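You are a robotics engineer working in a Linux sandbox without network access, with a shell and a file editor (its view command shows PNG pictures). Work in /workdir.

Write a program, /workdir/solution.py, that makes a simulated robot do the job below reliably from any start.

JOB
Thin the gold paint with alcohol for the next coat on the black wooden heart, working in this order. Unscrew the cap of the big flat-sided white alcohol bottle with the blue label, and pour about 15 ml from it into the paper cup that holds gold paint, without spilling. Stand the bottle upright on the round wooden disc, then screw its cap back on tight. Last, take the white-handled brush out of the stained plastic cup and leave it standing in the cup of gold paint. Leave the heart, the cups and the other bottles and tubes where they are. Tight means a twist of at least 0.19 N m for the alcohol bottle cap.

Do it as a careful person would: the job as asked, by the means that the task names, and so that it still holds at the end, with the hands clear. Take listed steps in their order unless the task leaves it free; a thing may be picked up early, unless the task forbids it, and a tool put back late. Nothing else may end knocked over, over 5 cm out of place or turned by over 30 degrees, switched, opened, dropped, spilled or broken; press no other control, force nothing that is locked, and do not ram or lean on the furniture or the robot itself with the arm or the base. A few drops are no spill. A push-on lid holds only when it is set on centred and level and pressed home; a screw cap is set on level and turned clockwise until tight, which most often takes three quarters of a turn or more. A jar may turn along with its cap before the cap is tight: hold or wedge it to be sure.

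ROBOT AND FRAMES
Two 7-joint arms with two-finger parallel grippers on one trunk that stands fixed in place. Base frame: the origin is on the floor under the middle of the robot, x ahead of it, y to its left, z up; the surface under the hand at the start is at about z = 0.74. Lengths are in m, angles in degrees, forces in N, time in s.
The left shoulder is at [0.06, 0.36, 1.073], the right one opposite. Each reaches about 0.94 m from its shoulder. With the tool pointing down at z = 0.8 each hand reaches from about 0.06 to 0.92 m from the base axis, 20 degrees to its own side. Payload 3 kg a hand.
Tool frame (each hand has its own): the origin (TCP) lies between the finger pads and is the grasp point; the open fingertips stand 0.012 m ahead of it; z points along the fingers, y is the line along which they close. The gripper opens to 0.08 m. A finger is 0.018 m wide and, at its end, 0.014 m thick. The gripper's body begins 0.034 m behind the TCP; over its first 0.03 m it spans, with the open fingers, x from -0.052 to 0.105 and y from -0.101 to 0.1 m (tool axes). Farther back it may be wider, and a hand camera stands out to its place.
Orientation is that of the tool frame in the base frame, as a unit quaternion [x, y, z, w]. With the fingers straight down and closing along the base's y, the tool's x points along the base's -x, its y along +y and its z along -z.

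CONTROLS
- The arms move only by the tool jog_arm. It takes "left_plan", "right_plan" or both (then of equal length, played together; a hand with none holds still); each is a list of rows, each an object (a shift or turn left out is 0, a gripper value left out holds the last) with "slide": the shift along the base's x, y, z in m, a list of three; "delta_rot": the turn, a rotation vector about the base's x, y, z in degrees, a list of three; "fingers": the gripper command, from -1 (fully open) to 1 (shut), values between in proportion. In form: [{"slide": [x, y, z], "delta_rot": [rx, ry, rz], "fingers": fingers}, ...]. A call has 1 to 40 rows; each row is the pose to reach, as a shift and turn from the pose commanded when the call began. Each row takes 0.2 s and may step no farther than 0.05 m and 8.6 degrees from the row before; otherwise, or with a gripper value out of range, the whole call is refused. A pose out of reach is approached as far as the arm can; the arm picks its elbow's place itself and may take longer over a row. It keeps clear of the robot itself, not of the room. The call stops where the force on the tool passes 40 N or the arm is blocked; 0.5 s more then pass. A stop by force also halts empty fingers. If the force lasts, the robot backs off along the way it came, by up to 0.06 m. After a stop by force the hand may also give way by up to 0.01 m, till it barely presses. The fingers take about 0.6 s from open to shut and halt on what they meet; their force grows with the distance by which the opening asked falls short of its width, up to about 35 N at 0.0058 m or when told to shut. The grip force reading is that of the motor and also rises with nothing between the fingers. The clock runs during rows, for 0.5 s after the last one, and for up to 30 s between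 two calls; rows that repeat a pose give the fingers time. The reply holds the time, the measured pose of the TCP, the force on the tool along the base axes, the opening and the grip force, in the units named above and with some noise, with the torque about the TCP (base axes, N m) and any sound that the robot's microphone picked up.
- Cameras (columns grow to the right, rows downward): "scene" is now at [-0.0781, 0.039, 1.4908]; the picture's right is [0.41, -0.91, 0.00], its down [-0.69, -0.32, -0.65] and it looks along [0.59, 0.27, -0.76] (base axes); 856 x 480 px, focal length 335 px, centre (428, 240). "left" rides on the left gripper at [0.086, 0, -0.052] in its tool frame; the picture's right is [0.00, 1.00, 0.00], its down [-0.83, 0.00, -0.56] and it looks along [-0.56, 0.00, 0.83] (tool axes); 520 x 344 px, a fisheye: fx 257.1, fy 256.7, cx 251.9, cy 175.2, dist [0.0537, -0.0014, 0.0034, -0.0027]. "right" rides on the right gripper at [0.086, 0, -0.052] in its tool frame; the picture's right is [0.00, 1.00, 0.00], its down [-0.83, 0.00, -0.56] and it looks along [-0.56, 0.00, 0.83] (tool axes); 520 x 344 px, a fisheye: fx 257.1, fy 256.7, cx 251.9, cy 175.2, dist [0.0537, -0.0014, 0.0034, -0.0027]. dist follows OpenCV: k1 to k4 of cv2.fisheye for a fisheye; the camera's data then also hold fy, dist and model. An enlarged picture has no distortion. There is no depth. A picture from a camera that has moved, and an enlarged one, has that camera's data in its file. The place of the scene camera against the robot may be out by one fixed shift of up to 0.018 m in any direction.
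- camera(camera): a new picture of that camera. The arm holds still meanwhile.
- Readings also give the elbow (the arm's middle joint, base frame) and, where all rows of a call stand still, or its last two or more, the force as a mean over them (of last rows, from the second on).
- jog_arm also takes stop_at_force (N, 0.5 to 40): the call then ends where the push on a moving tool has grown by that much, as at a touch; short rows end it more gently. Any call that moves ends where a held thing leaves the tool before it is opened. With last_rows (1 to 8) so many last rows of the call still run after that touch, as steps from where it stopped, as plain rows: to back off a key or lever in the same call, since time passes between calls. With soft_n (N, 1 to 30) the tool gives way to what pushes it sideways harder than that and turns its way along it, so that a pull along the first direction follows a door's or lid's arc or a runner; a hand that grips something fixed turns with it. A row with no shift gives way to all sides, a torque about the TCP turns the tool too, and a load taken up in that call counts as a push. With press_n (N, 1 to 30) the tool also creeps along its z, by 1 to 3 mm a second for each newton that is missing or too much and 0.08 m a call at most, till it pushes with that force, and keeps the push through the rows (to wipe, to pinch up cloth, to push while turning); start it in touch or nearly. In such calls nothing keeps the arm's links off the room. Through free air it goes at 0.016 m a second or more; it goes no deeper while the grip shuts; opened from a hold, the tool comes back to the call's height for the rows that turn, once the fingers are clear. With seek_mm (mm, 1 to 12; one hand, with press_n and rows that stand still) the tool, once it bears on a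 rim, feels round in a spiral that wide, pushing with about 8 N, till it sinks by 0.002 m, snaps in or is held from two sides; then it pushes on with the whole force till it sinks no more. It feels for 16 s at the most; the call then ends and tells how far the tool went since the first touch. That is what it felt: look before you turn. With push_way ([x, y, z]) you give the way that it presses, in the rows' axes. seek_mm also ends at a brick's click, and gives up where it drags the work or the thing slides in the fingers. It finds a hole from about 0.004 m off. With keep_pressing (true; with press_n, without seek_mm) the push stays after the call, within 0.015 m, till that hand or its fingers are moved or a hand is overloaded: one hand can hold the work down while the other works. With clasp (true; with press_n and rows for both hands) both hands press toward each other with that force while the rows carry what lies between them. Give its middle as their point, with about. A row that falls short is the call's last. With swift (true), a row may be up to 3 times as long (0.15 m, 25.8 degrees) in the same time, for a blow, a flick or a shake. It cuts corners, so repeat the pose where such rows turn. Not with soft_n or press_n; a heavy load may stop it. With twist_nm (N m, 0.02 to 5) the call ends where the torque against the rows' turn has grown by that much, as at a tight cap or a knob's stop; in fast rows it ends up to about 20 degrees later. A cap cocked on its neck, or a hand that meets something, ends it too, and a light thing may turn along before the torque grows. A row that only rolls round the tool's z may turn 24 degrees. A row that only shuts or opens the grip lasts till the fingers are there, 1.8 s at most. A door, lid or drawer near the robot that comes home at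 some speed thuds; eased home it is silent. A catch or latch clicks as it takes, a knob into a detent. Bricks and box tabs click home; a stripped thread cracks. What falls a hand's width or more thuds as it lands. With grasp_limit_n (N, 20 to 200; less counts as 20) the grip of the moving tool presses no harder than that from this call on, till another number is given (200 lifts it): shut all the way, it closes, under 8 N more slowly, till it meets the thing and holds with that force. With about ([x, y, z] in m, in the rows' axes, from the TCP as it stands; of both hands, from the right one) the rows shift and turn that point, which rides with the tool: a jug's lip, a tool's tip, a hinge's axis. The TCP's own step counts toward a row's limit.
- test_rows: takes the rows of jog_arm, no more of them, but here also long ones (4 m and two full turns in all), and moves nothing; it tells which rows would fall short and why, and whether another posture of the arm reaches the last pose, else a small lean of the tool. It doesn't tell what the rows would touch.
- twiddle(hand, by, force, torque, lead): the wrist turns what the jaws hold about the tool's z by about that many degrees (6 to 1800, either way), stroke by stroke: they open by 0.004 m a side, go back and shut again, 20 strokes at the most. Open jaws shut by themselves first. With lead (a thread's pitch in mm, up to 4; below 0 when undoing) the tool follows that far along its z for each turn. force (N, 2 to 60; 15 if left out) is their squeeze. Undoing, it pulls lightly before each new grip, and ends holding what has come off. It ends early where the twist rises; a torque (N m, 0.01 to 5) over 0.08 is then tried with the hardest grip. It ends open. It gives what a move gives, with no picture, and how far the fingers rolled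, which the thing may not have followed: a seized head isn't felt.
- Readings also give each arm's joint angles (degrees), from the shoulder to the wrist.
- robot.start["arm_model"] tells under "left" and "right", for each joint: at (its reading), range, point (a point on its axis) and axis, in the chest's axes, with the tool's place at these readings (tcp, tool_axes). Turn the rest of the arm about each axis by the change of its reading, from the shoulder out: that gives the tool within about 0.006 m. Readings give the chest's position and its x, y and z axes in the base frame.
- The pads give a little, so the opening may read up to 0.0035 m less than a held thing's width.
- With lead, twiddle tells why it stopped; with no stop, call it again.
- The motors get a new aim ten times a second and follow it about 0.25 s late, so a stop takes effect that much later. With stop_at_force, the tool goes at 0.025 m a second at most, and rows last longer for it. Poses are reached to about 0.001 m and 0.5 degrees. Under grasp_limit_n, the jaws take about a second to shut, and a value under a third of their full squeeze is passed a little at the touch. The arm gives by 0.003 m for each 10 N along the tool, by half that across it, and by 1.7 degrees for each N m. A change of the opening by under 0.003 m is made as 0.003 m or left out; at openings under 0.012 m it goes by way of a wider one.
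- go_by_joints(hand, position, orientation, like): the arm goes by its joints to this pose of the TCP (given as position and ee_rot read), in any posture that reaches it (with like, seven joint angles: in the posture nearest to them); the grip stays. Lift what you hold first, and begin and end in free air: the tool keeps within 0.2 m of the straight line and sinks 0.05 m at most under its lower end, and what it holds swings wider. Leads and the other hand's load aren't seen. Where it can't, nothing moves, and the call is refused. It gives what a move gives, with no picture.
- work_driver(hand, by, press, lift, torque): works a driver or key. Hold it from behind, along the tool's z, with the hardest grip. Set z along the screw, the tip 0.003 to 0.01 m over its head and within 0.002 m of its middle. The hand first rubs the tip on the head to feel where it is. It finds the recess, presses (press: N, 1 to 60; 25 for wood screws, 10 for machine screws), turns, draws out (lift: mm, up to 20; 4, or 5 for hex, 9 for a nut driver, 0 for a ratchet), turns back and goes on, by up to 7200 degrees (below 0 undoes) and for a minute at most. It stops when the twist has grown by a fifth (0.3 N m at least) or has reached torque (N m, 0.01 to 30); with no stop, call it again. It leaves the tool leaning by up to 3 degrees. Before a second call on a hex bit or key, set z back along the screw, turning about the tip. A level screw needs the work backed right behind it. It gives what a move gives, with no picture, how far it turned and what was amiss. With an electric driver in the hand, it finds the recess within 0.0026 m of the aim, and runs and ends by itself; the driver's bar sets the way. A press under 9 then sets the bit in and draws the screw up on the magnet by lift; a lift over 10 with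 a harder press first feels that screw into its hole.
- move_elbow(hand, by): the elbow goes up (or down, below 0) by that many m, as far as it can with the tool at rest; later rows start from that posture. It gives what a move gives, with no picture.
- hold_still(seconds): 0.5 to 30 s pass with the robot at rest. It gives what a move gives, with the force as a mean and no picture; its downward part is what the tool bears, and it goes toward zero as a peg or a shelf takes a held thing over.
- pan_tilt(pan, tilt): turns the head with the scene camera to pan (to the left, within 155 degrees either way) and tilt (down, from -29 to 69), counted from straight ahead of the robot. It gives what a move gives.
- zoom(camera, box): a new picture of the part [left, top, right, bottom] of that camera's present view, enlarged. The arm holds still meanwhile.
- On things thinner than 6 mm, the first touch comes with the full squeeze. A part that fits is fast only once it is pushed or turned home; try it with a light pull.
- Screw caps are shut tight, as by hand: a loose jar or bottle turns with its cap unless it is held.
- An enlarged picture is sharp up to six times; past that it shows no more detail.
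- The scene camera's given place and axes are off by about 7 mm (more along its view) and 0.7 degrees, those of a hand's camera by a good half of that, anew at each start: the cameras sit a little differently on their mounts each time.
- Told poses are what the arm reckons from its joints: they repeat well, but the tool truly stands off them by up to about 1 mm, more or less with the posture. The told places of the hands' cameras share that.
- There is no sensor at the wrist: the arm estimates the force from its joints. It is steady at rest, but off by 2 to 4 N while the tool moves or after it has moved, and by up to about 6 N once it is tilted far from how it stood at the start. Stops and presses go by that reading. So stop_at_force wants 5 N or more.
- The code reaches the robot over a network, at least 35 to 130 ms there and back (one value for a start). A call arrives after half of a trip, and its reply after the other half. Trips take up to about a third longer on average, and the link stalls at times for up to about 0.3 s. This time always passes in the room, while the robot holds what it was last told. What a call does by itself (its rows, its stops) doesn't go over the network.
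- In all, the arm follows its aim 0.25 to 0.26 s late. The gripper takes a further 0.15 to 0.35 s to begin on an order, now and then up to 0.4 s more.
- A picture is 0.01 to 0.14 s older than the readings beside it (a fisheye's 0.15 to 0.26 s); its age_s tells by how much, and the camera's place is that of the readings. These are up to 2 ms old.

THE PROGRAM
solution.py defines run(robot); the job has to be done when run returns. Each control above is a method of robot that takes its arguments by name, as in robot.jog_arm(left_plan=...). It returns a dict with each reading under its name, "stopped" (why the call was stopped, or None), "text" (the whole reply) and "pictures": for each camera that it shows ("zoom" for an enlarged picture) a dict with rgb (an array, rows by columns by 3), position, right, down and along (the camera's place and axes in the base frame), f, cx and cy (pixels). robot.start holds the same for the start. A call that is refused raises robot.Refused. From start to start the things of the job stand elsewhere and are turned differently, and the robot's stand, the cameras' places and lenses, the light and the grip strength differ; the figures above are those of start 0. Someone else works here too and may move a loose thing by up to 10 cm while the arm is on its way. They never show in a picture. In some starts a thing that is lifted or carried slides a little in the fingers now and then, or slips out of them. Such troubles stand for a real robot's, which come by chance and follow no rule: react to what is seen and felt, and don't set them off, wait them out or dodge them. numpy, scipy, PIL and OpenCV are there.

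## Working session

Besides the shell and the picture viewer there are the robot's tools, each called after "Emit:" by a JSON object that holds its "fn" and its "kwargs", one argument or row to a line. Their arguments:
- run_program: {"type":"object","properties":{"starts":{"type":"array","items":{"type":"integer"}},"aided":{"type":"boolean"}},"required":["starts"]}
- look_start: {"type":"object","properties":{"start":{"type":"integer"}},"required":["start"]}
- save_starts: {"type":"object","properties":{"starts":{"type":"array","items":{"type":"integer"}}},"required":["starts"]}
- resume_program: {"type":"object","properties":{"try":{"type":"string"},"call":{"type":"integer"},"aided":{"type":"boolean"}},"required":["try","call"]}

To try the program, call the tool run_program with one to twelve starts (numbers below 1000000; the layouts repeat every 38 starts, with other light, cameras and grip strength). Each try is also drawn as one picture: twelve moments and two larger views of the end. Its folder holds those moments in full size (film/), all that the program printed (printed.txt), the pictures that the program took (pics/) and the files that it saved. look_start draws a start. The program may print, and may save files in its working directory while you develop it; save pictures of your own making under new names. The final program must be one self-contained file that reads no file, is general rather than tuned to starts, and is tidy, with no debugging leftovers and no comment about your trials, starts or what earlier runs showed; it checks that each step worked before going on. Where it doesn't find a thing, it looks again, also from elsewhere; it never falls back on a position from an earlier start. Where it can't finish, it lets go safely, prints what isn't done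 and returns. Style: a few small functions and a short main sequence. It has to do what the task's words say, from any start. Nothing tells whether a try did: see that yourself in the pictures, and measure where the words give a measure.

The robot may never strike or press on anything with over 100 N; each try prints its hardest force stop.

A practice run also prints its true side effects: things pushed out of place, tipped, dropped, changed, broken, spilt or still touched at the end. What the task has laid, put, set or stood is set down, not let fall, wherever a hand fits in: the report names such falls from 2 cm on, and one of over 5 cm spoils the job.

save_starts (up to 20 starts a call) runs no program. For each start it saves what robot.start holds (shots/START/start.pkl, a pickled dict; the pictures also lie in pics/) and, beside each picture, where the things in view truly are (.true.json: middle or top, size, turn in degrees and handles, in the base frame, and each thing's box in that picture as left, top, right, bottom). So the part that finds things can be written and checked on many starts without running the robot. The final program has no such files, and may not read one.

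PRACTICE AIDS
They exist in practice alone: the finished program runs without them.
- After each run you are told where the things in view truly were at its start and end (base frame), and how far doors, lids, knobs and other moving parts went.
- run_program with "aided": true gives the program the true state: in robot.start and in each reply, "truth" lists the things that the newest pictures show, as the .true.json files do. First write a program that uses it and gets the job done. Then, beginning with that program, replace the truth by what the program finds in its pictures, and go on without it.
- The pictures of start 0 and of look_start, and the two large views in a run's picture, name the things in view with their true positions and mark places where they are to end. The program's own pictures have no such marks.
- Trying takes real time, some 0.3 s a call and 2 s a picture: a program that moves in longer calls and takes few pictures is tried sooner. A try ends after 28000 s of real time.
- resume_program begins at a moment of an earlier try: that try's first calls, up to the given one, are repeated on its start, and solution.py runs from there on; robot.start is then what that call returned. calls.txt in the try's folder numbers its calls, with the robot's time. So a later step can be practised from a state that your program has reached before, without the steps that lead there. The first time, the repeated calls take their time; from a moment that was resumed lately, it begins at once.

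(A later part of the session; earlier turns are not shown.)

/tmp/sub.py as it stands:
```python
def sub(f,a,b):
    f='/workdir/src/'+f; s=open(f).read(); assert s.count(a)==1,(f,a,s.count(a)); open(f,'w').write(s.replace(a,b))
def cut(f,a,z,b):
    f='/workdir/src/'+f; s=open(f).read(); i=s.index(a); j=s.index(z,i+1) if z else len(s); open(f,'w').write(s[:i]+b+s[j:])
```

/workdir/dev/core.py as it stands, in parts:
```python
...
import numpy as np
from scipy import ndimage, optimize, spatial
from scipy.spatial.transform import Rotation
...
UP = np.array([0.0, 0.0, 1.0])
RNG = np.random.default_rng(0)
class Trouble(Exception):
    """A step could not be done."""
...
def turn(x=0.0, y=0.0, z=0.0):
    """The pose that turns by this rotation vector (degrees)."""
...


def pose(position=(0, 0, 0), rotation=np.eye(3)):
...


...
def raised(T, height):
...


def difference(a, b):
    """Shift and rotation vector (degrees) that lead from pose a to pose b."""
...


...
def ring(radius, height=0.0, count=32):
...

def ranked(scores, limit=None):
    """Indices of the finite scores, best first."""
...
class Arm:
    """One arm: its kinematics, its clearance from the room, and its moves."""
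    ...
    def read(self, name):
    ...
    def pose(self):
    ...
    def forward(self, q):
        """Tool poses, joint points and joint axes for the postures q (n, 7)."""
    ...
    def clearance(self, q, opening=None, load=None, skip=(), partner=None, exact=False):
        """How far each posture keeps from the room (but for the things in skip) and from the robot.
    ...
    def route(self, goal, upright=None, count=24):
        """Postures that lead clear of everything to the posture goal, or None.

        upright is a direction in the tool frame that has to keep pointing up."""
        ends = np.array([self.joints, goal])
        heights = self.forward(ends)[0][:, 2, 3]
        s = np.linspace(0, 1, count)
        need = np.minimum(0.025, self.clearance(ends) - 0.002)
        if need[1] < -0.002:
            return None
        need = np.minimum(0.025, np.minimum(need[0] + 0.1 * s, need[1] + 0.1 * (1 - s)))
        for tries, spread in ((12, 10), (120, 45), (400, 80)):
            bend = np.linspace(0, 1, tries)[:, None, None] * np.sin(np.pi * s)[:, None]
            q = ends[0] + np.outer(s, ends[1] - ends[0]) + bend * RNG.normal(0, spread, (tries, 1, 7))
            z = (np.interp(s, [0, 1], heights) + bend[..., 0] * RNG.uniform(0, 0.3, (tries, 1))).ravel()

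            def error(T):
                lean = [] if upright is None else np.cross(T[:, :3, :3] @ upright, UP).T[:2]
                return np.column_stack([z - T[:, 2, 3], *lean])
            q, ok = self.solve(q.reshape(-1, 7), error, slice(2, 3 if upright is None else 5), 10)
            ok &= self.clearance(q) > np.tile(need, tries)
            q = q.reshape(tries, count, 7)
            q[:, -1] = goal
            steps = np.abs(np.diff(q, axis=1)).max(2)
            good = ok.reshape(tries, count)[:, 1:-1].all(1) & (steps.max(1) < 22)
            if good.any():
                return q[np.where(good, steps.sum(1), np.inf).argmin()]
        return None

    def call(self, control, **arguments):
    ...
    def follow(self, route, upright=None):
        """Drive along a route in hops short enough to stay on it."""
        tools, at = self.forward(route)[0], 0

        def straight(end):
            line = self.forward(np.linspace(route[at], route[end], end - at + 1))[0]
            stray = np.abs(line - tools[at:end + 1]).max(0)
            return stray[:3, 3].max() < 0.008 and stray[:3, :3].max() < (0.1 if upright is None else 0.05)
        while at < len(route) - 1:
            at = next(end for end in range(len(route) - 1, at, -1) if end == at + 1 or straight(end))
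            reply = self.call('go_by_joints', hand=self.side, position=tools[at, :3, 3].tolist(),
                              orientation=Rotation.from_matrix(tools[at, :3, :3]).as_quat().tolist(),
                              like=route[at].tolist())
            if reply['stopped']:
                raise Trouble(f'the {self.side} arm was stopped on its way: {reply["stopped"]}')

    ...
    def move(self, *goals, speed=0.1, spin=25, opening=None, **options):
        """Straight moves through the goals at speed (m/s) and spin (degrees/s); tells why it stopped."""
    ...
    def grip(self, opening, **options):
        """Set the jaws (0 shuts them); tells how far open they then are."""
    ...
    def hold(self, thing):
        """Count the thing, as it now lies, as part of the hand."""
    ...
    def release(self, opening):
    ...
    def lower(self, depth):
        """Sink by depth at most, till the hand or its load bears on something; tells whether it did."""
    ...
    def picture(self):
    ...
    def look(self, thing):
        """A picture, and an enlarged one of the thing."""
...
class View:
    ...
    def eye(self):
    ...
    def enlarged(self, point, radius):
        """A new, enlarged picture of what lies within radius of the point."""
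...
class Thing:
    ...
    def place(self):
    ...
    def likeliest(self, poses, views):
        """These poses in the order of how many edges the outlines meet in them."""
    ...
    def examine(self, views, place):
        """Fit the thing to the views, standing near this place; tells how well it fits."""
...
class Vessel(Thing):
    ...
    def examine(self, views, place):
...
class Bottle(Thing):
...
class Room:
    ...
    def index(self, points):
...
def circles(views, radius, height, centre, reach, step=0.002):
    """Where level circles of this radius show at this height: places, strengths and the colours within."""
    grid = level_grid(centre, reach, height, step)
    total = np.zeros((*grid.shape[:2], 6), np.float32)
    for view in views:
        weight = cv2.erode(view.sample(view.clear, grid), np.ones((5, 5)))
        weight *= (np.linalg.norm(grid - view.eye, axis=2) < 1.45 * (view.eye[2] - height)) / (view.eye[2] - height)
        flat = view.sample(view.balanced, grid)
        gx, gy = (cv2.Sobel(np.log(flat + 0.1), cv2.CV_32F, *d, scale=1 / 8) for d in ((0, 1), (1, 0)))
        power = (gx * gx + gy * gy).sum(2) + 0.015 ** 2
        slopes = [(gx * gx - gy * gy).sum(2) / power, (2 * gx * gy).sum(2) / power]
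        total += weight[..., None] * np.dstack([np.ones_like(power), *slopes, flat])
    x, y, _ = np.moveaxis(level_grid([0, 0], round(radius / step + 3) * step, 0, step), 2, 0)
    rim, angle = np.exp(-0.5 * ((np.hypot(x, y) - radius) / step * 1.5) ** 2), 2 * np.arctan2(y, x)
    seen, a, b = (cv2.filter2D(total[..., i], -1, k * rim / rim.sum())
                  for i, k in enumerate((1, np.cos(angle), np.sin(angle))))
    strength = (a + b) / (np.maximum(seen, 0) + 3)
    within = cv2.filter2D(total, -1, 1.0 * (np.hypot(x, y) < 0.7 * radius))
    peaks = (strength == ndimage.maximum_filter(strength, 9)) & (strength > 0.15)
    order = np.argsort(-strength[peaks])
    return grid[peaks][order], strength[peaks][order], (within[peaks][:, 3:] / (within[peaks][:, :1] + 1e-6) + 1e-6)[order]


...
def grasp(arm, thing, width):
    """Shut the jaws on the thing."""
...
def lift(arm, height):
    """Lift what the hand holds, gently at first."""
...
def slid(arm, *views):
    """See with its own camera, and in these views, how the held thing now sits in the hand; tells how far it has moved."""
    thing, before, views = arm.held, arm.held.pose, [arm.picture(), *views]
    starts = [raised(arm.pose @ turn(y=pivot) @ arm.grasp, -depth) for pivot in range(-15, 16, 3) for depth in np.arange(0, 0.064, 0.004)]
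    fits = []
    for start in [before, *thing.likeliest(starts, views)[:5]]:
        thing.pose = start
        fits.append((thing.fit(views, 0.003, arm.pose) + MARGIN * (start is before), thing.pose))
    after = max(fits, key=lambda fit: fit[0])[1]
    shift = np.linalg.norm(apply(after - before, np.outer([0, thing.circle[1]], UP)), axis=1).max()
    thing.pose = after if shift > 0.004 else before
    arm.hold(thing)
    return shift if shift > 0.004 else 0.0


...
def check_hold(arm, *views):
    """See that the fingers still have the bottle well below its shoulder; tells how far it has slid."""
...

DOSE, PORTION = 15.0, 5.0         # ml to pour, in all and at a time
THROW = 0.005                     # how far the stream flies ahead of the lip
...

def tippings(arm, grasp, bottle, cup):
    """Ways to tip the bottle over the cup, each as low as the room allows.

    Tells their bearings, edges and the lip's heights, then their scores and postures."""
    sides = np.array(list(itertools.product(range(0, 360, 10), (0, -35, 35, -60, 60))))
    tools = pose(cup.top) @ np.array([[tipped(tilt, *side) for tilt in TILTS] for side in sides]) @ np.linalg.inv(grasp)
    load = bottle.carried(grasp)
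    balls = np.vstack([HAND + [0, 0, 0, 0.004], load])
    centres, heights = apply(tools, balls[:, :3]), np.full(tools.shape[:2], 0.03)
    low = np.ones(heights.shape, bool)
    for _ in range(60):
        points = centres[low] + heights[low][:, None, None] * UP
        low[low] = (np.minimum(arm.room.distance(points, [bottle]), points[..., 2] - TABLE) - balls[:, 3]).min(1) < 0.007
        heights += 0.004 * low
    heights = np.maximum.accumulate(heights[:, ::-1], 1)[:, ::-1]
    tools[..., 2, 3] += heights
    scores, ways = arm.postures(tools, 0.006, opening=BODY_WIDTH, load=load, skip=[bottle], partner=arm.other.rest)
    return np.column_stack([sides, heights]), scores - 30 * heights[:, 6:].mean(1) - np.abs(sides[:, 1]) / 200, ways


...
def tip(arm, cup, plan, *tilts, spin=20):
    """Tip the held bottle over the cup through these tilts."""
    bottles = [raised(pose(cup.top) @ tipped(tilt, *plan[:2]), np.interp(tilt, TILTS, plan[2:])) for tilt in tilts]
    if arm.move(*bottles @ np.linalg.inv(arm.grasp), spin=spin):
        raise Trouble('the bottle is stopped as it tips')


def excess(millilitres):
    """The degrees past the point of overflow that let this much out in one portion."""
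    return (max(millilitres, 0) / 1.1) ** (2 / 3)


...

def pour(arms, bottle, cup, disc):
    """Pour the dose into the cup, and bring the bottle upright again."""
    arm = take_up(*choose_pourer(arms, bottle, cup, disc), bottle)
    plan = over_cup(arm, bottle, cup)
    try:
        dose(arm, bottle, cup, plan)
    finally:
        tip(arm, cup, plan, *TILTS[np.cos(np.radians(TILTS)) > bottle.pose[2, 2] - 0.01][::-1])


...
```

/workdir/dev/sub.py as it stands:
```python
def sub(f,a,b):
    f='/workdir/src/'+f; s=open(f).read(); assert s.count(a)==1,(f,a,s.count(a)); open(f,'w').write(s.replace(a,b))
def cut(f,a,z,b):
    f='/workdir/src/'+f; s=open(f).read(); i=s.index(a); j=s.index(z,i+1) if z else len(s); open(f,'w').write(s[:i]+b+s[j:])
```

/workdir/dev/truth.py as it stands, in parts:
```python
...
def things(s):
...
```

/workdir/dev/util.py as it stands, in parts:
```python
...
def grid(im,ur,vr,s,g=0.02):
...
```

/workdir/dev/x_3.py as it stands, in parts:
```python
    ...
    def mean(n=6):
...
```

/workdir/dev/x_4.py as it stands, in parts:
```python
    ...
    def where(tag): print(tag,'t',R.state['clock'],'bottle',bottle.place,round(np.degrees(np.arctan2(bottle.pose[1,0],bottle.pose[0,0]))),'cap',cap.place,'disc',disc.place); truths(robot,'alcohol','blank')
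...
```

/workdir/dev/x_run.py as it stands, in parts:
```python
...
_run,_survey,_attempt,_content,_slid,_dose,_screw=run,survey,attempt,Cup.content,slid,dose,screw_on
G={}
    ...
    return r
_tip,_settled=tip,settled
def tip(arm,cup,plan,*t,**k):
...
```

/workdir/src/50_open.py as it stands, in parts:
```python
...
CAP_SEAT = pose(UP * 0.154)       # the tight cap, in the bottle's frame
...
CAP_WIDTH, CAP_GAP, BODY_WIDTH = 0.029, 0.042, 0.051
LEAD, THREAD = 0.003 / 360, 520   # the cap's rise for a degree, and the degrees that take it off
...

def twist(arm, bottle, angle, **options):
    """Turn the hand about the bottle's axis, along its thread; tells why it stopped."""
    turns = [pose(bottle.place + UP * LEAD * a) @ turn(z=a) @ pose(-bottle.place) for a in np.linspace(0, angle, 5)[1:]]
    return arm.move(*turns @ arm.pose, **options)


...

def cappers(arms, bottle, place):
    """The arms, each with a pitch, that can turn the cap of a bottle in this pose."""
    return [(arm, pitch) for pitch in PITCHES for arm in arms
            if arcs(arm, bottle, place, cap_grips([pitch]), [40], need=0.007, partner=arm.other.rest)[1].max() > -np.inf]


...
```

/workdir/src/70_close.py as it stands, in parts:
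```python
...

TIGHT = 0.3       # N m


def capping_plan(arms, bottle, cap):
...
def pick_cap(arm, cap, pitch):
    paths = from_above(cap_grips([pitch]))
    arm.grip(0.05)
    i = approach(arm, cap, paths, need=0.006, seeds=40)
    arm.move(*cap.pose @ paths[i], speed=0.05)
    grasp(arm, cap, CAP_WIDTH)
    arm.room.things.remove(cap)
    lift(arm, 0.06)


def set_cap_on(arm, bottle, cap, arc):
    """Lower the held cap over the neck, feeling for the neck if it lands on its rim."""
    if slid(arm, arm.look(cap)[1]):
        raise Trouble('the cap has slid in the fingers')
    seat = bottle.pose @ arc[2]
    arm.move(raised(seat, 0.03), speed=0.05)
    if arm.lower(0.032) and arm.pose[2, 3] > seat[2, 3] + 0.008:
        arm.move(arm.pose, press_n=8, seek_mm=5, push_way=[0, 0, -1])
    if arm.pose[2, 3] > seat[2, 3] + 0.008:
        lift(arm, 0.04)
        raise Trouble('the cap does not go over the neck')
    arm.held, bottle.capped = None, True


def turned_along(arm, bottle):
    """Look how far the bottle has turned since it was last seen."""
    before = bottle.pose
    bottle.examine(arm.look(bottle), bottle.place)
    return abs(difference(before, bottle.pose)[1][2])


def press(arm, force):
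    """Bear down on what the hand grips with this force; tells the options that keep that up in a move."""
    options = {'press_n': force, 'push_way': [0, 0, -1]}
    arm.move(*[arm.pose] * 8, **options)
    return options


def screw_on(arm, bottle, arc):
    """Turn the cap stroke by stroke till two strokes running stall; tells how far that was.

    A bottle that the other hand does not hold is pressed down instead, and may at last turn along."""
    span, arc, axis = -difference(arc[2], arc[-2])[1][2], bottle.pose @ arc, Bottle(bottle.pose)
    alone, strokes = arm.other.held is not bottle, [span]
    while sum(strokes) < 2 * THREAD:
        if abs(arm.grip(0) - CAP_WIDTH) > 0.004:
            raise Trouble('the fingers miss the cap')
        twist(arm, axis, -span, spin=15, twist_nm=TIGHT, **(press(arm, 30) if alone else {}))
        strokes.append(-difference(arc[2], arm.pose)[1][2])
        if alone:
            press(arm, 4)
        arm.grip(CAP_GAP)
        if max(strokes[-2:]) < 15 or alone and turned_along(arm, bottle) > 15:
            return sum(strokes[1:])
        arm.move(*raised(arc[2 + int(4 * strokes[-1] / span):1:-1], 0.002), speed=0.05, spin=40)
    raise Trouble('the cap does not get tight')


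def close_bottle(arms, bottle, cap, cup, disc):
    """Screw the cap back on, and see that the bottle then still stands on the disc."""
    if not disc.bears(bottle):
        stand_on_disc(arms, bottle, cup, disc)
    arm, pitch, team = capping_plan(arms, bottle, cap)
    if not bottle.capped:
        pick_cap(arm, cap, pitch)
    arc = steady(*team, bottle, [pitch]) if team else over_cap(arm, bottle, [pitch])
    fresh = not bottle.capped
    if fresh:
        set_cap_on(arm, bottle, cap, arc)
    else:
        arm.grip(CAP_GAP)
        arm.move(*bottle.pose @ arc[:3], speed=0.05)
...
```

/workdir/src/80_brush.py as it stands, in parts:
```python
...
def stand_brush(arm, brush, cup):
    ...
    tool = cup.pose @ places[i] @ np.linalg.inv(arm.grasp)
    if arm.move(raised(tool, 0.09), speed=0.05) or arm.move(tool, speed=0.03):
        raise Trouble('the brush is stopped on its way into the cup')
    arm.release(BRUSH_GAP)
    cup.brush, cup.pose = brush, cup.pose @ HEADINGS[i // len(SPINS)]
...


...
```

```bash
cd /workdir; cp -r src /tmp/src_before_$(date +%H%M); cat > /tmp/e1.py <<'EOF'
import sys; sys.path.insert(0,'/tmp')
from sub import *
sub('40_handling.py','MARGIN * (start is before)','0.03 * (start is before)')
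sub('10_base.py','from scipy import ndimage, optimize, spatial','from scipy import interpolate, ndimage, optimize, spatial')
# routes
sub('20_arm.py','''        s = np.linspace(0, 1, count)
''','''        s, fine = np.linspace(0, 1, count), np.linspace(0, 1, 4 * count - 3)
''')
sub('20_arm.py','''            if good.any():
                return q[np.where(good, steps.sum(1), np.inf).argmin()]
''','''            for i in ranked(np.where(good, -steps.sum(1), -np.inf), 10):
                route = interpolate.interp1d(s, q[i], axis=0)(fine)
                if (self.clearance(route) > np.interp(fine, s, need) - 0.005).all():
                    return route
''')
cut('20_arm.py','        """Drive along a route in hops short','            reply = self.call(\'go_by_joints\'','''        """Drive along a route in hops, the shorter the nearer it passes to anything."""
        tools, gaps, at = self.forward(route)[0], self.clearance(route), 0

        def safe(end):
            line = np.linspace(route[at], route[end], end - at + 1)
            if upright is not None and (self.forward(line)[0][:, 2, :3] @ upright).min() < 0.998:
                return False
            gap = self.clearance(line)
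            return (gap > np.minimum(gaps[at:end + 1] - 0.002, 0.04)).all() and np.ptp(line, axis=0).max() < 6 + 600 * gap.min()
        while at < len(route) - 1:
            at = max([at + 1, *itertools.takewhile(safe, range(at + 2, len(route)))])
''')
# circles
sub('35_survey.py','''    total = np.zeros((*grid.shape[:2], 6), np.float32)
''','''    total, oblique = np.zeros((*grid.shape[:2], 6), np.float32), 1.45 if len(views) > 2 else 3
''')
sub('35_survey.py','< 1.45 * (view.eye[2] - height))','< oblique * (view.eye[2] - height))')
# pouring
cut('60_pour.py','DOSE, PORTION','def tippings','''DOSE, PORTION = 15.0, 5.5         # ml to pour, in all and at the most at a time
TILTS = np.arange(0, 101, 10)
FIRST_TILT, PAUSE = 65, 8         # the tilt from which it may run, and how far the bottle tips back between portions


def spout(bearing, height):
    """Where the lip has to be, from the middle of the cup's mouth, to pour toward this bearing from this height."""
    throw, angle = 0.036 * np.sqrt(height), np.radians(bearing)
    return np.stack(np.broadcast_arrays(-throw * np.cos(angle), -throw * np.sin(angle), height), -1)


def tipped(tilt, bearing, edge):
    """The bottle as it tips toward bearing over this edge of its mouth, in the frame of the spot that it pours from."""
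    back = np.interp(tilt, [0, 30], [0.075, 0])
    return turn(z=bearing) @ pose([-back, 0, 0]) @ turn(y=tilt) @ pose([-0.011, 0, -0.166]) @ turn(z=edge)


''')
sub('60_pour.py','points = centres[low] + heights[low][:, None, None] * UP','points = centres[low] + spout(sides[:, :1], heights)[low][:, None]')
sub('60_pour.py','    tools[..., 2, 3] += heights\n','    tools[..., :3, 3] += spout(sides[:, :1], heights)\n')
sub('60_pour.py','bottles = [raised(pose(cup.top) @ tipped(tilt, *plan[:2]), np.interp(tilt, TILTS, plan[2:])) for tilt in tilts]','bottles = [pose(cup.top + spout(plan[0], np.interp(tilt, TILTS, plan[2:]))) @ tipped(tilt, *plan[:2]) for tilt in tilts]')
cut('60_pour.py','def excess','def pour(','''class Flow:
    """Many guesses at the tilt at which the bottle overflows, and at how much has run out of it."""

    def __init__(self, poured, count=6000):
        self.onset = RNG.uniform(FIRST_TILT, TILTS[-1], count)
        self.poured = RNG.normal(poured, self.noise(poured) * (poured > 0), count).clip(0)

    @staticmethod
    def noise(poured):
        """How far off a reading may be; a surface that has been poured on is less even."""
        return np.minimum(0.5 + 0.3 * poured, 1.7)

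    def portion(self, tilt):
        """What runs out over a weir as small as the mouth during one brief tip."""
        return 1.1 * np.maximum(tilt - self.onset - self.poured / 11, 0) ** 1.5

    def missing(self):
        return DOSE - np.median(self.poured)

    def next_tilt(self):
        """The largest tilt that neither passes the dose nor risks a gush."""
        tilts = np.arange(FIRST_TILT - 5, TILTS[-1], 0.1)
        portions = self.portion(tilts[:, None])
        return tilts[(portions.mean(1) < self.missing()) & (np.percentile(portions, 99, axis=1) < PORTION)].max()

    def doubt(self, degrees):
        self.onset = RNG.normal(self.onset, degrees)

    def update(self, tilt, measured):
        """Keep the guesses that agree with what is measured after a tip to this tilt."""
        poured = self.poured + self.portion(tilt) * RNG.lognormal(0, 0.2, len(self.onset))
        weights = (1 + ((measured - poured) / self.noise(poured)) ** 2 / 4) ** -2.5 / self.noise(poured)
        kept = RNG.choice(len(poured), len(poured), p=weights / weights.sum())
        self.onset, self.poured = self.onset[kept], poured[kept]
        self.doubt(0.15)


def dose(arm, bottle, cup, plan):
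    """Tip the bottle briefly, ever a little farther, and measure the cup at rest after each time."""
    view = arm.other.picture()
    content = cup.content(view)
    cup.paint = cup.paint or content
    flow = Flow(max(content - cup.paint, 0))
    tip(arm, cup, plan, *TILTS[TILTS < FIRST_TILT - PAUSE], FIRST_TILT - PAUSE)
    for _ in range(40):
        if flow.missing() < 1:
            return
        shift = check_hold(arm, view.enlarged(bottle.pose[:3] @ [0, 0, 0.11, 1], 0.08))
        if shift > 0.015:
            raise Trouble('the bottle has slid too far to go on pouring')
        flow.doubt(200 * shift)
        tilt = flow.next_tilt()
        tip(arm, cup, plan, *[tilt] * 4, tilt - PAUSE, spin=12)
        arm.call('hold_still', seconds=5)
        flow.update(tilt, cup.content(view) - cup.paint)
    raise Trouble('too little runs out of the bottle')


''')
EOF
python3 /tmp/e1.py && dev/build.sh && cat > dev/t_pf.py <<'EOF'
import core,numpy as np
from core import *
rng=np.random.default_rng(1)
def sim(k=1.1,noise=1.7,bias=1.0,verbose=False,onset=None):
    on=rng.uniform(76,88) if onset is None else onset; V=0; f=Flow(0,3000); big=0
    for n in range(40):
        if f.missing()<1: break
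        t=f.next_tilt(); p=k*max(t-on-V/11+rng.normal(0,.1),0)**1.5*rng.lognormal(0,.2); V+=p; big=max(big,p)
        m=V*bias+rng.normal(0,min(.2+.3*V,noise)); f.update(t,m)
        if verbose: print(f'{t:.1f}:{p:.1f}/{V:.1f}/{m:.1f}/{DOSE-f.missing():.1f}',end=' ')
    if verbose: print()
    return V,n,big
for i in range(4): sim(verbose=True)
for kw in [{},dict(k=.7),dict(k=1.6),dict(noise=2.5),dict(bias=1.1)]:
    r=np.array([sim(**kw) for _ in range(40)]); print(kw,'V',r[:,0].mean().round(1),r[:,0].std().round(2),r[:,0].min().round(1),r[:,0].max().round(1),'n',r[:,1].mean(),r[:,1].max(),'big',r[:,2].mean().round(1),r[:,2].max().round(1))
EOF
time /tmp/py t_pf.py
```

```text
1706 solution.py
68.2:0.0/0.0/-0.3/0.0 70.7:0.0/0.0/-0.1/0.0 73.2:0.0/0.0/0.1/0.0 75.7:0.0/0.0/-0.1/0.0 78.0:0.0/0.0/0.1/0.0 80.0:0.0/0.0/-0.2/0.0 82.1:0.0/0.0/-0.1/0.0 84.5:5.3/5.3/0.7/0.0 85.9:5.8/11.0/10.3/9.1 85.5:4.2/15.3/18.9/16.3 
68.2:0.0/0.0/0.1/0.0 70.5:0.0/0.0/-0.3/0.0 72.9:0.0/0.0/-0.2/0.0 75.4:0.0/0.0/-0.2/0.0 77.9:0.0/0.0/0.0/0.0 80.0:0.0/0.0/0.2/0.0 82.2:0.0/0.0/0.1/0.0 84.1:0.6/0.6/0.2/0.0 86.0:4.5/5.0/2.9/2.6 86.5:4.5/9.5/10.0/7.8 86.7:3.0/12.5/12.8/12.3 86.6:3.1/15.6/16.9/15.9 
68.2:0.0/0.0/-0.1/0.0 70.5:0.0/0.0/0.1/0.0 72.8:0.0/0.0/-0.3/0.0 75.3:0.0/0.0/0.2/0.0 77.4:0.0/0.0/-0.2/0.0 79.6:0.0/0.0/-0.1/0.0 81.7:0.0/0.0/0.1/0.0 83.5:0.0/0.0/-0.0/0.0 85.7:0.0/0.0/-0.5/0.0 87.8:0.1/0.1/-0.2/0.0 89.9:3.5/3.6/4.7/3.6 89.9:3.5/7.2/9.2/7.9 90.3:2.9/10.0/7.4/9.2 90.9:4.5/14.5/13.4/13.2 90.3:1.8/16.3/17.8/16.0 
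68.2:0.0/0.0/0.1/0.0 70.4:0.0/0.0/0.3/0.0 72.4:0.0/0.0/0.1/0.0 74.7:0.0/0.0/-0.3/0.0 77.3:0.0/0.0/-0.1/0.0 79.7:3.8/3.8/3.2/2.8 79.9:3.1/6.9/5.4/5.7 80.4:3.0/9.8/9.9/9.6 80.8:3.0/12.8/15.3/14.3 
{} V 15.4 1.32 12.9 19.2 n 11.975 15.0 big 5.1 8.9
{'k': 0.7} V 14.9 1.35 12.5 18.5 n 12.4 16.0 big 4.1 5.7
{'k': 1.6} V 15.1 1.46 11.4 18.0 n 11.9 16.0 big 5.4 9.0
{'noise': 2.5} V 15.4 1.91 12.7 20.9 n 12.25 16.0 big 4.9 9.1
{'bias': 1.1} V 14.0 1.48 11.7 18.2 n 11.625 16.0 big 4.4 6.0
real	1m41.167s
user	1m30.350s
sys	0m8.648s
```

```bash
cd /workdir; cat > /tmp/e2.py <<'EOF'
import sys; sys.path.insert(0,'/tmp')
from sub import *
cut('50_open.py','def twist(','def cappers','''def press(arm, force):
    """Bear down on what the hand grips with this force; tells the options that keep that up in a move."""
    options = {'press_n': force, 'push_way': [0, 0, -1]}
    arm.move(*[arm.pose] * 8, **options)
    return options


def twist(arm, bottle, angle, **options):
    """Grip the cap and turn it along its thread. A bottle that no hand steadies is pressed down meanwhile."""
    if abs(arm.grip(0) - CAP_WIDTH) > 0.004:
        raise Trouble('the fingers miss the cap')
    alone = arm.other.held is not bottle
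    options.update(press(arm, 30) if alone else {})
    turns = [pose(bottle.place + UP * LEAD * a) @ turn(z=a) @ pose(-bottle.place) for a in np.linspace(0, angle, 5)[1:]]
    arm.move(*turns @ arm.pose, **options)
    if alone:
        press(arm, 4)


def comes_off(arm, bottle, cap):
    """Pull lightly at the gripped cap; tells whether it comes away, and without the bottle."""
    seat, stand = arm.pose, bottle.pose
    cap.pose = raised(stand @ CAP_SEAT, LEAD * THREAD)
    arm.hold(cap)
    free = not arm.move(raised(seat, 0.02), speed=0.01, stop_at_force=9)
    if free and arm.other.held is not bottle:
        bottle.capped = False
        free = bottle.likeliest([stand, raised(stand, 0.02)], [arm.picture()])[0] is stand
    bottle.pose, bottle.capped = stand, not free
    if not free:
        arm.move(seat, speed=0.02)
    return free


def unscrew(arm, bottle, cap, arc):
    """Turn the cap stroke by stroke, till it comes off."""
    span = -difference(arc[2], arc[-2])[1][2]
    arm.grip(CAP_GAP)
    arm.move(*bottle.pose @ arc[:2], speed=0.06)
    for turned in np.arange(0, 2 * THREAD, span):
        arm.move(*raised(bottle.pose, LEAD * min(turned, THREAD)) @ arc[2:-1], speed=0.05, spin=40)
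        twist(arm, bottle, span, spin=30)
        if turned + span > THREAD + 30 and comes_off(arm, bottle, cap):
            return lift(arm, 0.03)
        arm.release(CAP_GAP)
    raise Trouble('the cap does not come off')


''')
sub('70_close.py','TIGHT = 0.3       # N m\n','''TIGHT = 0.3       # N m
ASIDE = np.vstack([np.zeros(3), ring(0.0012, count=6), ring(0.0024, count=11)])
''')
cut('70_close.py','def set_cap_on','def close_bottle','''def set_cap_on(arm, bottle, cap, arc):
    """Lower the held cap over the neck; where it lands on the neck's rim, try again a little aside."""
    if slid(arm, arm.look(cap)[1]):
        raise Trouble('the cap has slid in the fingers')
    seat = bottle.pose @ arc[2]
    seat[:2, 3] += (bottle.top - (seat @ arm.grasp)[:3, 3])[:2]
    arm.move(raised(seat, 0.03), raised(seat, 0.016), speed=0.03)
    for aside in ASIDE:
        arm.move(raised(arm.pose, 0.001), *[pose(aside + 0.016 * UP) @ seat] * 2, speed=0.02)
        arm.lower(0.018)
        if arm.pose[2, 3] < seat[2, 3] + 0.008:
            bottle.pose = pose((cap.place - bottle.top) * [1, 1, 0]) @ bottle.pose
            arm.held, bottle.capped = None, True
            return
    lift(arm, 0.04)
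    raise Trouble('the cap does not go over the neck')


def turned_along(arm, bottle):
    """Look how far the bottle has turned since it was last seen."""
    before = bottle.pose
    bottle.examine(arm.look(bottle), bottle.place)
    return abs(difference(before, bottle.pose)[1][2])


def screw_on(arm, bottle, arc):
    """Turn the cap stroke by stroke till it stalls on the bottle twice running; tells how far it went."""
    span, yaw = -difference(arc[2], arc[-2])[1][2], pose(rotation=bottle.pose[:3, :3])
    gains = [span]
    for _ in range(int(2 * THREAD / span)):
        start = arm.pose
        twist(arm, bottle, -span, spin=15, twist_nm=TIGHT)
        stroke = -difference(start, arm.pose)[1][2]
        arm.grip(CAP_GAP)
        gains.append(stroke - (0 if arm.other.held is bottle else turned_along(arm, bottle)))
        if max(gains[-2:]) < 15:
            return sum(gains[1:])
        arm.move(*pose(bottle.place + 0.002 * UP) @ yaw @ arc[2 + int(4 * np.clip(stroke / span, 0, 1)):1:-1], speed=0.05, spin=40)
    raise Trouble('the cap does not get tight')


''')
sub('70_close.py','''    grasp(arm, cap, CAP_WIDTH)
    arm.room.things.remove(cap)
''','''    grasp(arm, cap, CAP_WIDTH)
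    arm.grasp[1, 3] = 0       # the jaws have centred it
    arm.room.things.remove(cap)
''')
sub('80_brush.py','''    if arm.move(raised(tool, 0.09), speed=0.05) or arm.move(tool, speed=0.03):
        raise Trouble('the brush is stopped on its way into the cup')
''','''    if arm.move(raised(tool, 0.09), speed=0.05) or arm.move(raised(tool, 0.015), speed=0.03):
        raise Trouble('the brush is stopped on its way into the cup')
    arm.lower(0.015)
''')
EOF
python3 /tmp/e2.py; grep -n "turned_along\|screw_on\|unscrew" src/*.py; python3 dev/lg.py 026 0 3 2>&1 | head; ls runs | tail -30
```

```text
src/50_open.py:126:def unscrew(arm, bottle, cap, arc):
src/50_open.py:171:            unscrew(holder.other, bottle, cap, steady(*team, bottle))
src/70_close.py:50:def turned_along(arm, bottle):
src/70_close.py:57:def screw_on(arm, bottle, arc):
src/70_close.py:66:        gains.append(stroke - (0 if arm.other.held is bottle else turned_along(arm, bottle)))
src/70_close.py:87:    if screw_on(arm, bottle, arc) < 200 and fresh:
src/70_close.py:88:        unscrew(arm, bottle, cap, arc)
src/90_main.py:57:             ('unscrew the cap', lambda: open_bottle(arms, bottle, cap, cup, disc)),
Traceback (most recent call last):
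  File "/workdir/dev/lg.py", line 3, in <module>
    L=[json.loads(l) for l in open(f'/workdir/runs/{d}/log.jsonl')]
                              ~~~~^^^^^^^^^^^^^^^^^^^^^^^^^^^^^^^^
FileNotFoundError: [Errno 2] No such file or directory: '/workdir/runs/026/log.jsonl'
018_start43
018_start51
019_start43
019_start51
019_start55
020_start51
021_start51
022_start43
022_start46
022_start51
022_start55
023_start55
024_start38
024_start43
024_start46
024_start51
024_start55
024_start69
025_start51
026_start43
026_start46
026_start47
026_start51
026_start55
026_start61
027_start55
028_start55
029_start47
030_start46
031_start51
```

```bash
cd /workdir; cat > /tmp/e3.py <<'EOF'
import sys; sys.path.insert(0,'/tmp')
from sub import *
cut('70_close.py','    arm.move(raised(seat, 0.03), raised(seat, 0.016)','def turned_along','''    arm.move(raised(seat, 0.03), raised(seat, 0.018), speed=0.03)
    for aside in ASIDE:
        arm.move(pose(aside + 0.016 * UP) @ seat, speed=0.02)
        arm.lower(0.018)
        if arm.pose[2, 3] < seat[2, 3] + 0.008:
            bottle.pose = pose((cap.place - bottle.top) * [1, 1, 0]) @ bottle.pose
            arm.held, bottle.capped = None, True
            return
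        arm.move(raised(arm.pose, 0.005), speed=0.02)
    lift(arm, 0.04)
    raise Trouble('the cap does not go over the neck')


''')
cut('70_close.py','def screw_on','def close_bottle','''def screw_on(arm, bottle, arc):
    """Turn the cap stroke by stroke till it stalls on the bottle twice running; tells how far it went."""
    span, arc, seen = -difference(arc[2], arc[-2])[1][2], bottle.pose @ arc, Bottle(bottle.pose)
    gains = [span]
    for _ in range(int(2 * THREAD / span)):
        twist(arm, bottle, -span, spin=15, twist_nm=TIGHT)
        stroke = np.clip(-difference(arc[2], arm.pose)[1][2], 0, span)
        arm.grip(CAP_GAP)
        gains.append(stroke - (0 if arm.other.held is bottle else turned_along(arm, seen)))
        if max(gains[-2:]) < 15:
            return sum(gains[1:])
        arm.move(*raised(arc[2 + int(4 * stroke / span):1:-1], 0.002), speed=0.05, spin=40)
    raise Trouble('the cap does not get tight')


''')
EOF
python3 /tmp/e3.py; cat > /tmp/e4.py <<'EOF'
s=open('/workdir/dev/x_run.py').read()
i=s.index('_tip,_settled=tip,settled'); j=s.index('def screw_on')
s=s[:i]+'''_update,_set_cap_on,_lower=Flow.update,set_cap_on,Arm.lower
def update(f,tilt,m):
    _update(f,tilt,m); G['tilt']=tilt
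    if abs(m)>0.7: print(f"{tilt:.1f}:{m:.1f}/{DOSE-f.missing():.1f}",end=' ')
Flow.update=update
def dose(arm,bottle,cup,plan):
    print('dose',arm.side,plan[:2],end=' '); _dose(arm,bottle,cup,plan); print('paint',round(cup.paint,1),'h',round(np.interp(G['tilt'],TILTS,plan[2:]),3),end=' ')
def lower(a,d):
    G['low']=G.get('low',0)+1; return _lower(a,d)
Arm.lower=lower
def set_cap_on(arm,bottle,cap,arc):
    G['low']=0; b=bottle.place.copy(); _set_cap_on(arm,bottle,cap,arc)
    print('pecks',G['low'],'off(tool)',((bottle.place-b)@arm.pose[:3,:3]*1000).round(1),'z',round(1000*(arm.pose[2,3]-(bottle.pose@arc[2])[2,3]),1),end=' ')
'''+s[j:]
open('/workdir/dev/x_run.py','w').write(s)
EOF
python3 /tmp/e4.py; dev/build.sh dev/x_run.py; cat dev/t_b.py; cat dev/t_snap.py; cat dev/t_v.py | head -60; python3 -m pyflakes dev/core.py 2>&1 | head
```

```text
1800 solution.py
from t_snap import *
for run,t0,t1 in(('026_start61',736,830),('026_start51',746,935)):
    arms,things=restore(run,5); V,_=replay(run); tum=things[5]
    ims=[]
    for i,v in enumerate(V):
        if t0<v.state['clock']<t1 and 'zoom' in v.file:
            t=copy.deepcopy(tum); views=[V[i-1],v]; p=t.pose
            c=circles(views,t.circle[0],t.circle[1]+TABLE,t.place,0.04)
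            ok=find(t,views,t.place,0.012)
            t2=copy.deepcopy(tum); s1=Thing.examine(t2,views,tum.place); s2=t2.brush.lean_in(t2,views)
            print(v.file[-12:],ok,np.round(c[1][:2],2),'slope',round(np.degrees(np.arcsin(unit(v.eye-tum.top)[2]))),round(s1,2),round(s2,2),round(t2.brush.likeness(views),2),difference(p,t2.pose),np.round((t2.brush.top-tum.brush.top)*1000))
from t_v import *
import fake
def restore(run,tag,upto=None):
    """arms (on a kinematic fake) and things at snapshot tag, with the robot's state after log entry upto"""
    n=int(run.split('start')[-1]); s=pickle.load(open(f'/workdir/runs/{run}/snap_{tag}.pkl','rb')); robot=fake.Fake(n%38)
    robot.st.update(s['state'])
    if upto is not None:
        for e in [json.loads(l) for l in open(f'/workdir/runs/{run}/log.jsonl')][:upto]: robot.st.update({k:v for k,v in e['r'].items() if k!='refused'})
    state=dict(robot.st); room=Room(); arms=[Arm(robot,state,side,room) for side in('right','left')]; arms[0].other,arms[1].other=arms[::-1]
    brush=Brush(); things=[Bottle(),Cap(),Cup(),Disc(),brush,Tumbler()]; things[5].brush=brush
    room.things=[things[i] for i in s['inroom']]; room.points,room.white,room.paper,room.known,h=s['room']; room.set_height(h)
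    for t,v in zip(things,s['things']): vars(t).update({a:b for a,b in v.items() if a!='brush'})
    for a,(i,g,m) in zip(arms,s['held']): a.held=None if i is None else things[i]; a.grasp=g; a.mount=m
    return arms,things
if __name__=='__main__':
    arms,things=restore('024_start55',5,506)
    things[4].pose=things[2].pose@things[2].rest
    for a in arms:
        print(a.side,a.joints,a.pose[:3,3],a.clearance(np.array([a.joints,PARKED])),[a.route(PARKED) is not None for _ in range(3)])
from world import *
def replay(d):
    d='/workdir/runs/'+d; V,arms=views(d); n=int(d.split('start')[-1]); f=f'/workdir/dev/cache/{n}.pkl'
    if os.path.exists(f):
        c=pickle.load(open(f,'rb'))
        for a in arms: a.mount=c['mounts'][a.side]
    return V,arms
def yaw(T): return round(np.degrees(np.arctan2(T[1,0],T[0,0])),1)
if __name__=='__main__':
  V,arms=replay('017_start51'); ims=[]
  for v in V[3:]:
    b=Bottle(pose([0.4193,-0.4067,0.74])@turn(z=-118)); b.capped=False; p=b.place.copy()
    c=circles([v],*(b.circle[0],b.circle[1]+TABLE),b.place,0.03)
    ok=find(b,[v],b.place,0.012); print(v.file[-14:],ok,((b.place-p)*1000).round(1),yaw(b.pose),c[1][:2],c[2][:1],round(b.fit([v],0.001),2),end=' | ')
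    k=Cap(pose([0.24,-0.1445,0.74])); p=k.place.copy(); c=circles([v],k.circle[0],k.circle[1]+TABLE,k.place,0.03)
    ok=find(k,[v],k.place,0.012); print(ok,((k.place-p)*1000).round(1),c[1][:2],c[2][:1])
    ims+=[overlay(v,b,260),overlay(v,k,260,half=25)]
  mont(ims[:12],6,'/tmp/m.png')
python3.13: No module named pyflakes
```

```bash
cd /workdir; time /tmp/py t_b.py; cat dev/t_plan.py | head -50; ls dev; cat dev/t_sv.py 2>/dev/null | head -40
```

```text
434_zoom.png True [0.55 0.2 ] slope 35 0.76 0.29 0.29 (array([ 0.0002, -0.0001,  0.    ]), array([-0.    , -0.    , -1.9838])) [ 2.  2. -1.]
457_zoom.png True [0.56 0.19] slope 35 0.71 0.28 0.28 (array([0.0002, 0.0002, 0.    ]), array([-0.    , -0.    , -1.9838])) [ 0.  3. -2.]
484_zoom.png True [0.57 0.25] slope 35 0.72 0.33 0.33 (array([ 0.0002, -0.0003,  0.    ]), array([-0.    , -0.    , -1.9838])) [ 1.  2. -1.]
446_zoom.png True [0.54 0.21] slope 35 0.74 0.31 0.31 (array([-0.0001,  0.0006,  0.    ]), array([-0.    , -0.    , -2.0387])) [ 1.  2. -3.]
472_zoom.png True [0.53 0.21] slope 34 0.7 0.32 0.32 (array([0.0001, 0.0008, 0.    ]), array([-0.    , -0.    , -2.0387])) [ 1.  2. -3.]
497_zoom.png True [0.52 0.23] slope 34 0.75 0.3 0.3 (array([0.0002, 0.0004, 0.    ]), array([-0.    , -0.    , -2.0387])) [ 3.  0. -2.]
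520_zoom.png True [0.54 0.21] slope 34 0.7 0.33 0.33 (array([-0.    ,  0.0005,  0.    ]), array([-0.    , -0.    , -2.0387])) [ 1.  2. -3.]
545_zoom.png True [0.56 0.16] slope 40 0.63 0.4 0.4 (array([-0.    ,  0.0004,  0.    ]), array([-0.    ,  0.    ,  1.9613])) [-0.  2. -2.]
559_zoom.png False [] slope 67 0.0 0.0 0.0 (array([0., 0., 0.]), array([  -0.    ,    0.    , -138.0387])) [  44. -114.   -2.]
562_zoom.png False [] slope 67 0.0 0.0 0.0 (array([0., 0., 0.]), array([  -0.    ,    0.    , -138.0387])) [  44. -114.   -2.]
from world import *
import fake,core,time
def setup(n):
    room,T=synthetic(n); T['tumbler'].brush=T['brush']; T['cap']=Cap()
    robot=fake.Fake(n%38); state=dict(robot.start)
    R,L=arms=[Arm(robot,state,s,room) for s in('right','left')]; L.other,R.other=R,L
    if n>37:
        c=pickle.load(open(f'/workdir/dev/cache/{n}.pkl','rb'))
        room.points,room.white,room.paper,room.known=c['points'].astype(float),c['white'],c['paper'],c['known']; room.set_height(c['height'])
    return robot,room,T,arms
core.unmoved=lambda t,a:True
core.grasp=lambda arm,t,w:(arm.grip(w),arm.hold(t),True)[2]
core.Arm.lower=lambda s,d:(s.move(raised(s.pose,-(d-0.01))),True)[1]
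core.Arm.picture=lambda s:None
core.Thing.fit=lambda s,*a,**k:1
_grip=core.Arm.grip
core.Arm.grip=lambda s,o,**k:_grip(s,o or 0.029)
_travel=core.Arm.travel
def travel(s,scores,ways):
    try: return _travel(s,scores,ways)
    except Trouble:
        print('   travel failed',s.side,'finite',np.isfinite(scores).sum(),'of',len(scores),'best',scores.max(),'own gap',s.clearance(s.joints).round(3),'goal gap',s.clearance(ways[ranked(scores,3),0]).round(3) if np.isfinite(scores).any() else '',s.joints.round(),ways[scores.argmax(),0].round(),s.pose[:3,3].round(2)); raise
core.Arm.travel=travel
core.Arm.look=lambda s,t:None
core.slid=lambda a,v:0
def why(arm,paths,**how):
    s,w=arm.postures(paths,need=-0.05,seeds=20,**how); print('  why',np.isfinite(s).sum())
    for i in ranked(s,3):
        g=arm.clearance(w[i],exact=True,**how); k=g.argmin(); c,r=arm.balls(w[i,k],how.get('opening'),how.get('load')); c=c[0]
        d=arm.room.distance(c,[*how.get('skip',()),arm.held])-r; d[:2]=1; j=d.argmin(); o=ball_distance(c,np.vstack([arm.other.column,arm.other.bulk()]))-r
        print('   ',round(s[i],2),'step',k,g.round(3),w[i,k].round(),'room ball',j,c[j].round(3),d[j].round(3),'other',o.min().round(3),'table',(c[:,2]-r-TABLE)[:39].min().round(3))
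__pycache__
build.sh
cache
core.py
fake.py
harness.py
kin.py
lg.py
lib.py
m0.png
m1.png
m2.png
mkcache.py
mont.py
recache.py
replay.py
sub.py
t_b.py
t_b2.py
t_brush.py
t_c.py
t_cal.py
t_d.py
t_det.py
t_find.py
t_fing.py
t_fing2.py
t_fit.py
t_h.py
t_in.py
t_l.py
t_lab.py
t_lip.py
t_lv.py
t_map.py
t_o.py
t_own.py
t_p2.py
t_p3.py
t_p4.py
t_p5.py
t_p6.py
t_park.py
t_pf.py
t_plan.py
t_pp.py
t_pz.py
t_pz2.py
t_pz3.py
t_sd.py
t_sh.py
t_shape.py
t_shape2.py
t_sl.py
t_sl2.py
t_sl3.py
t_snap.py
t_st.py
t_trunk.py
t_u.py
t_u2.py
t_v.py
t_z.py
truth.py
util.py
world.npz
world.py
x_1.py
x_2.py
x_3.py
x_4.py
x_5.py
x_6.py
x_7.py
x_calm.py
x_common.py
x_hand.py
x_run.py
x_survey.py
x_true.py
real	0m32.363s
user	0m24.884s
sys	0m4.771s
```

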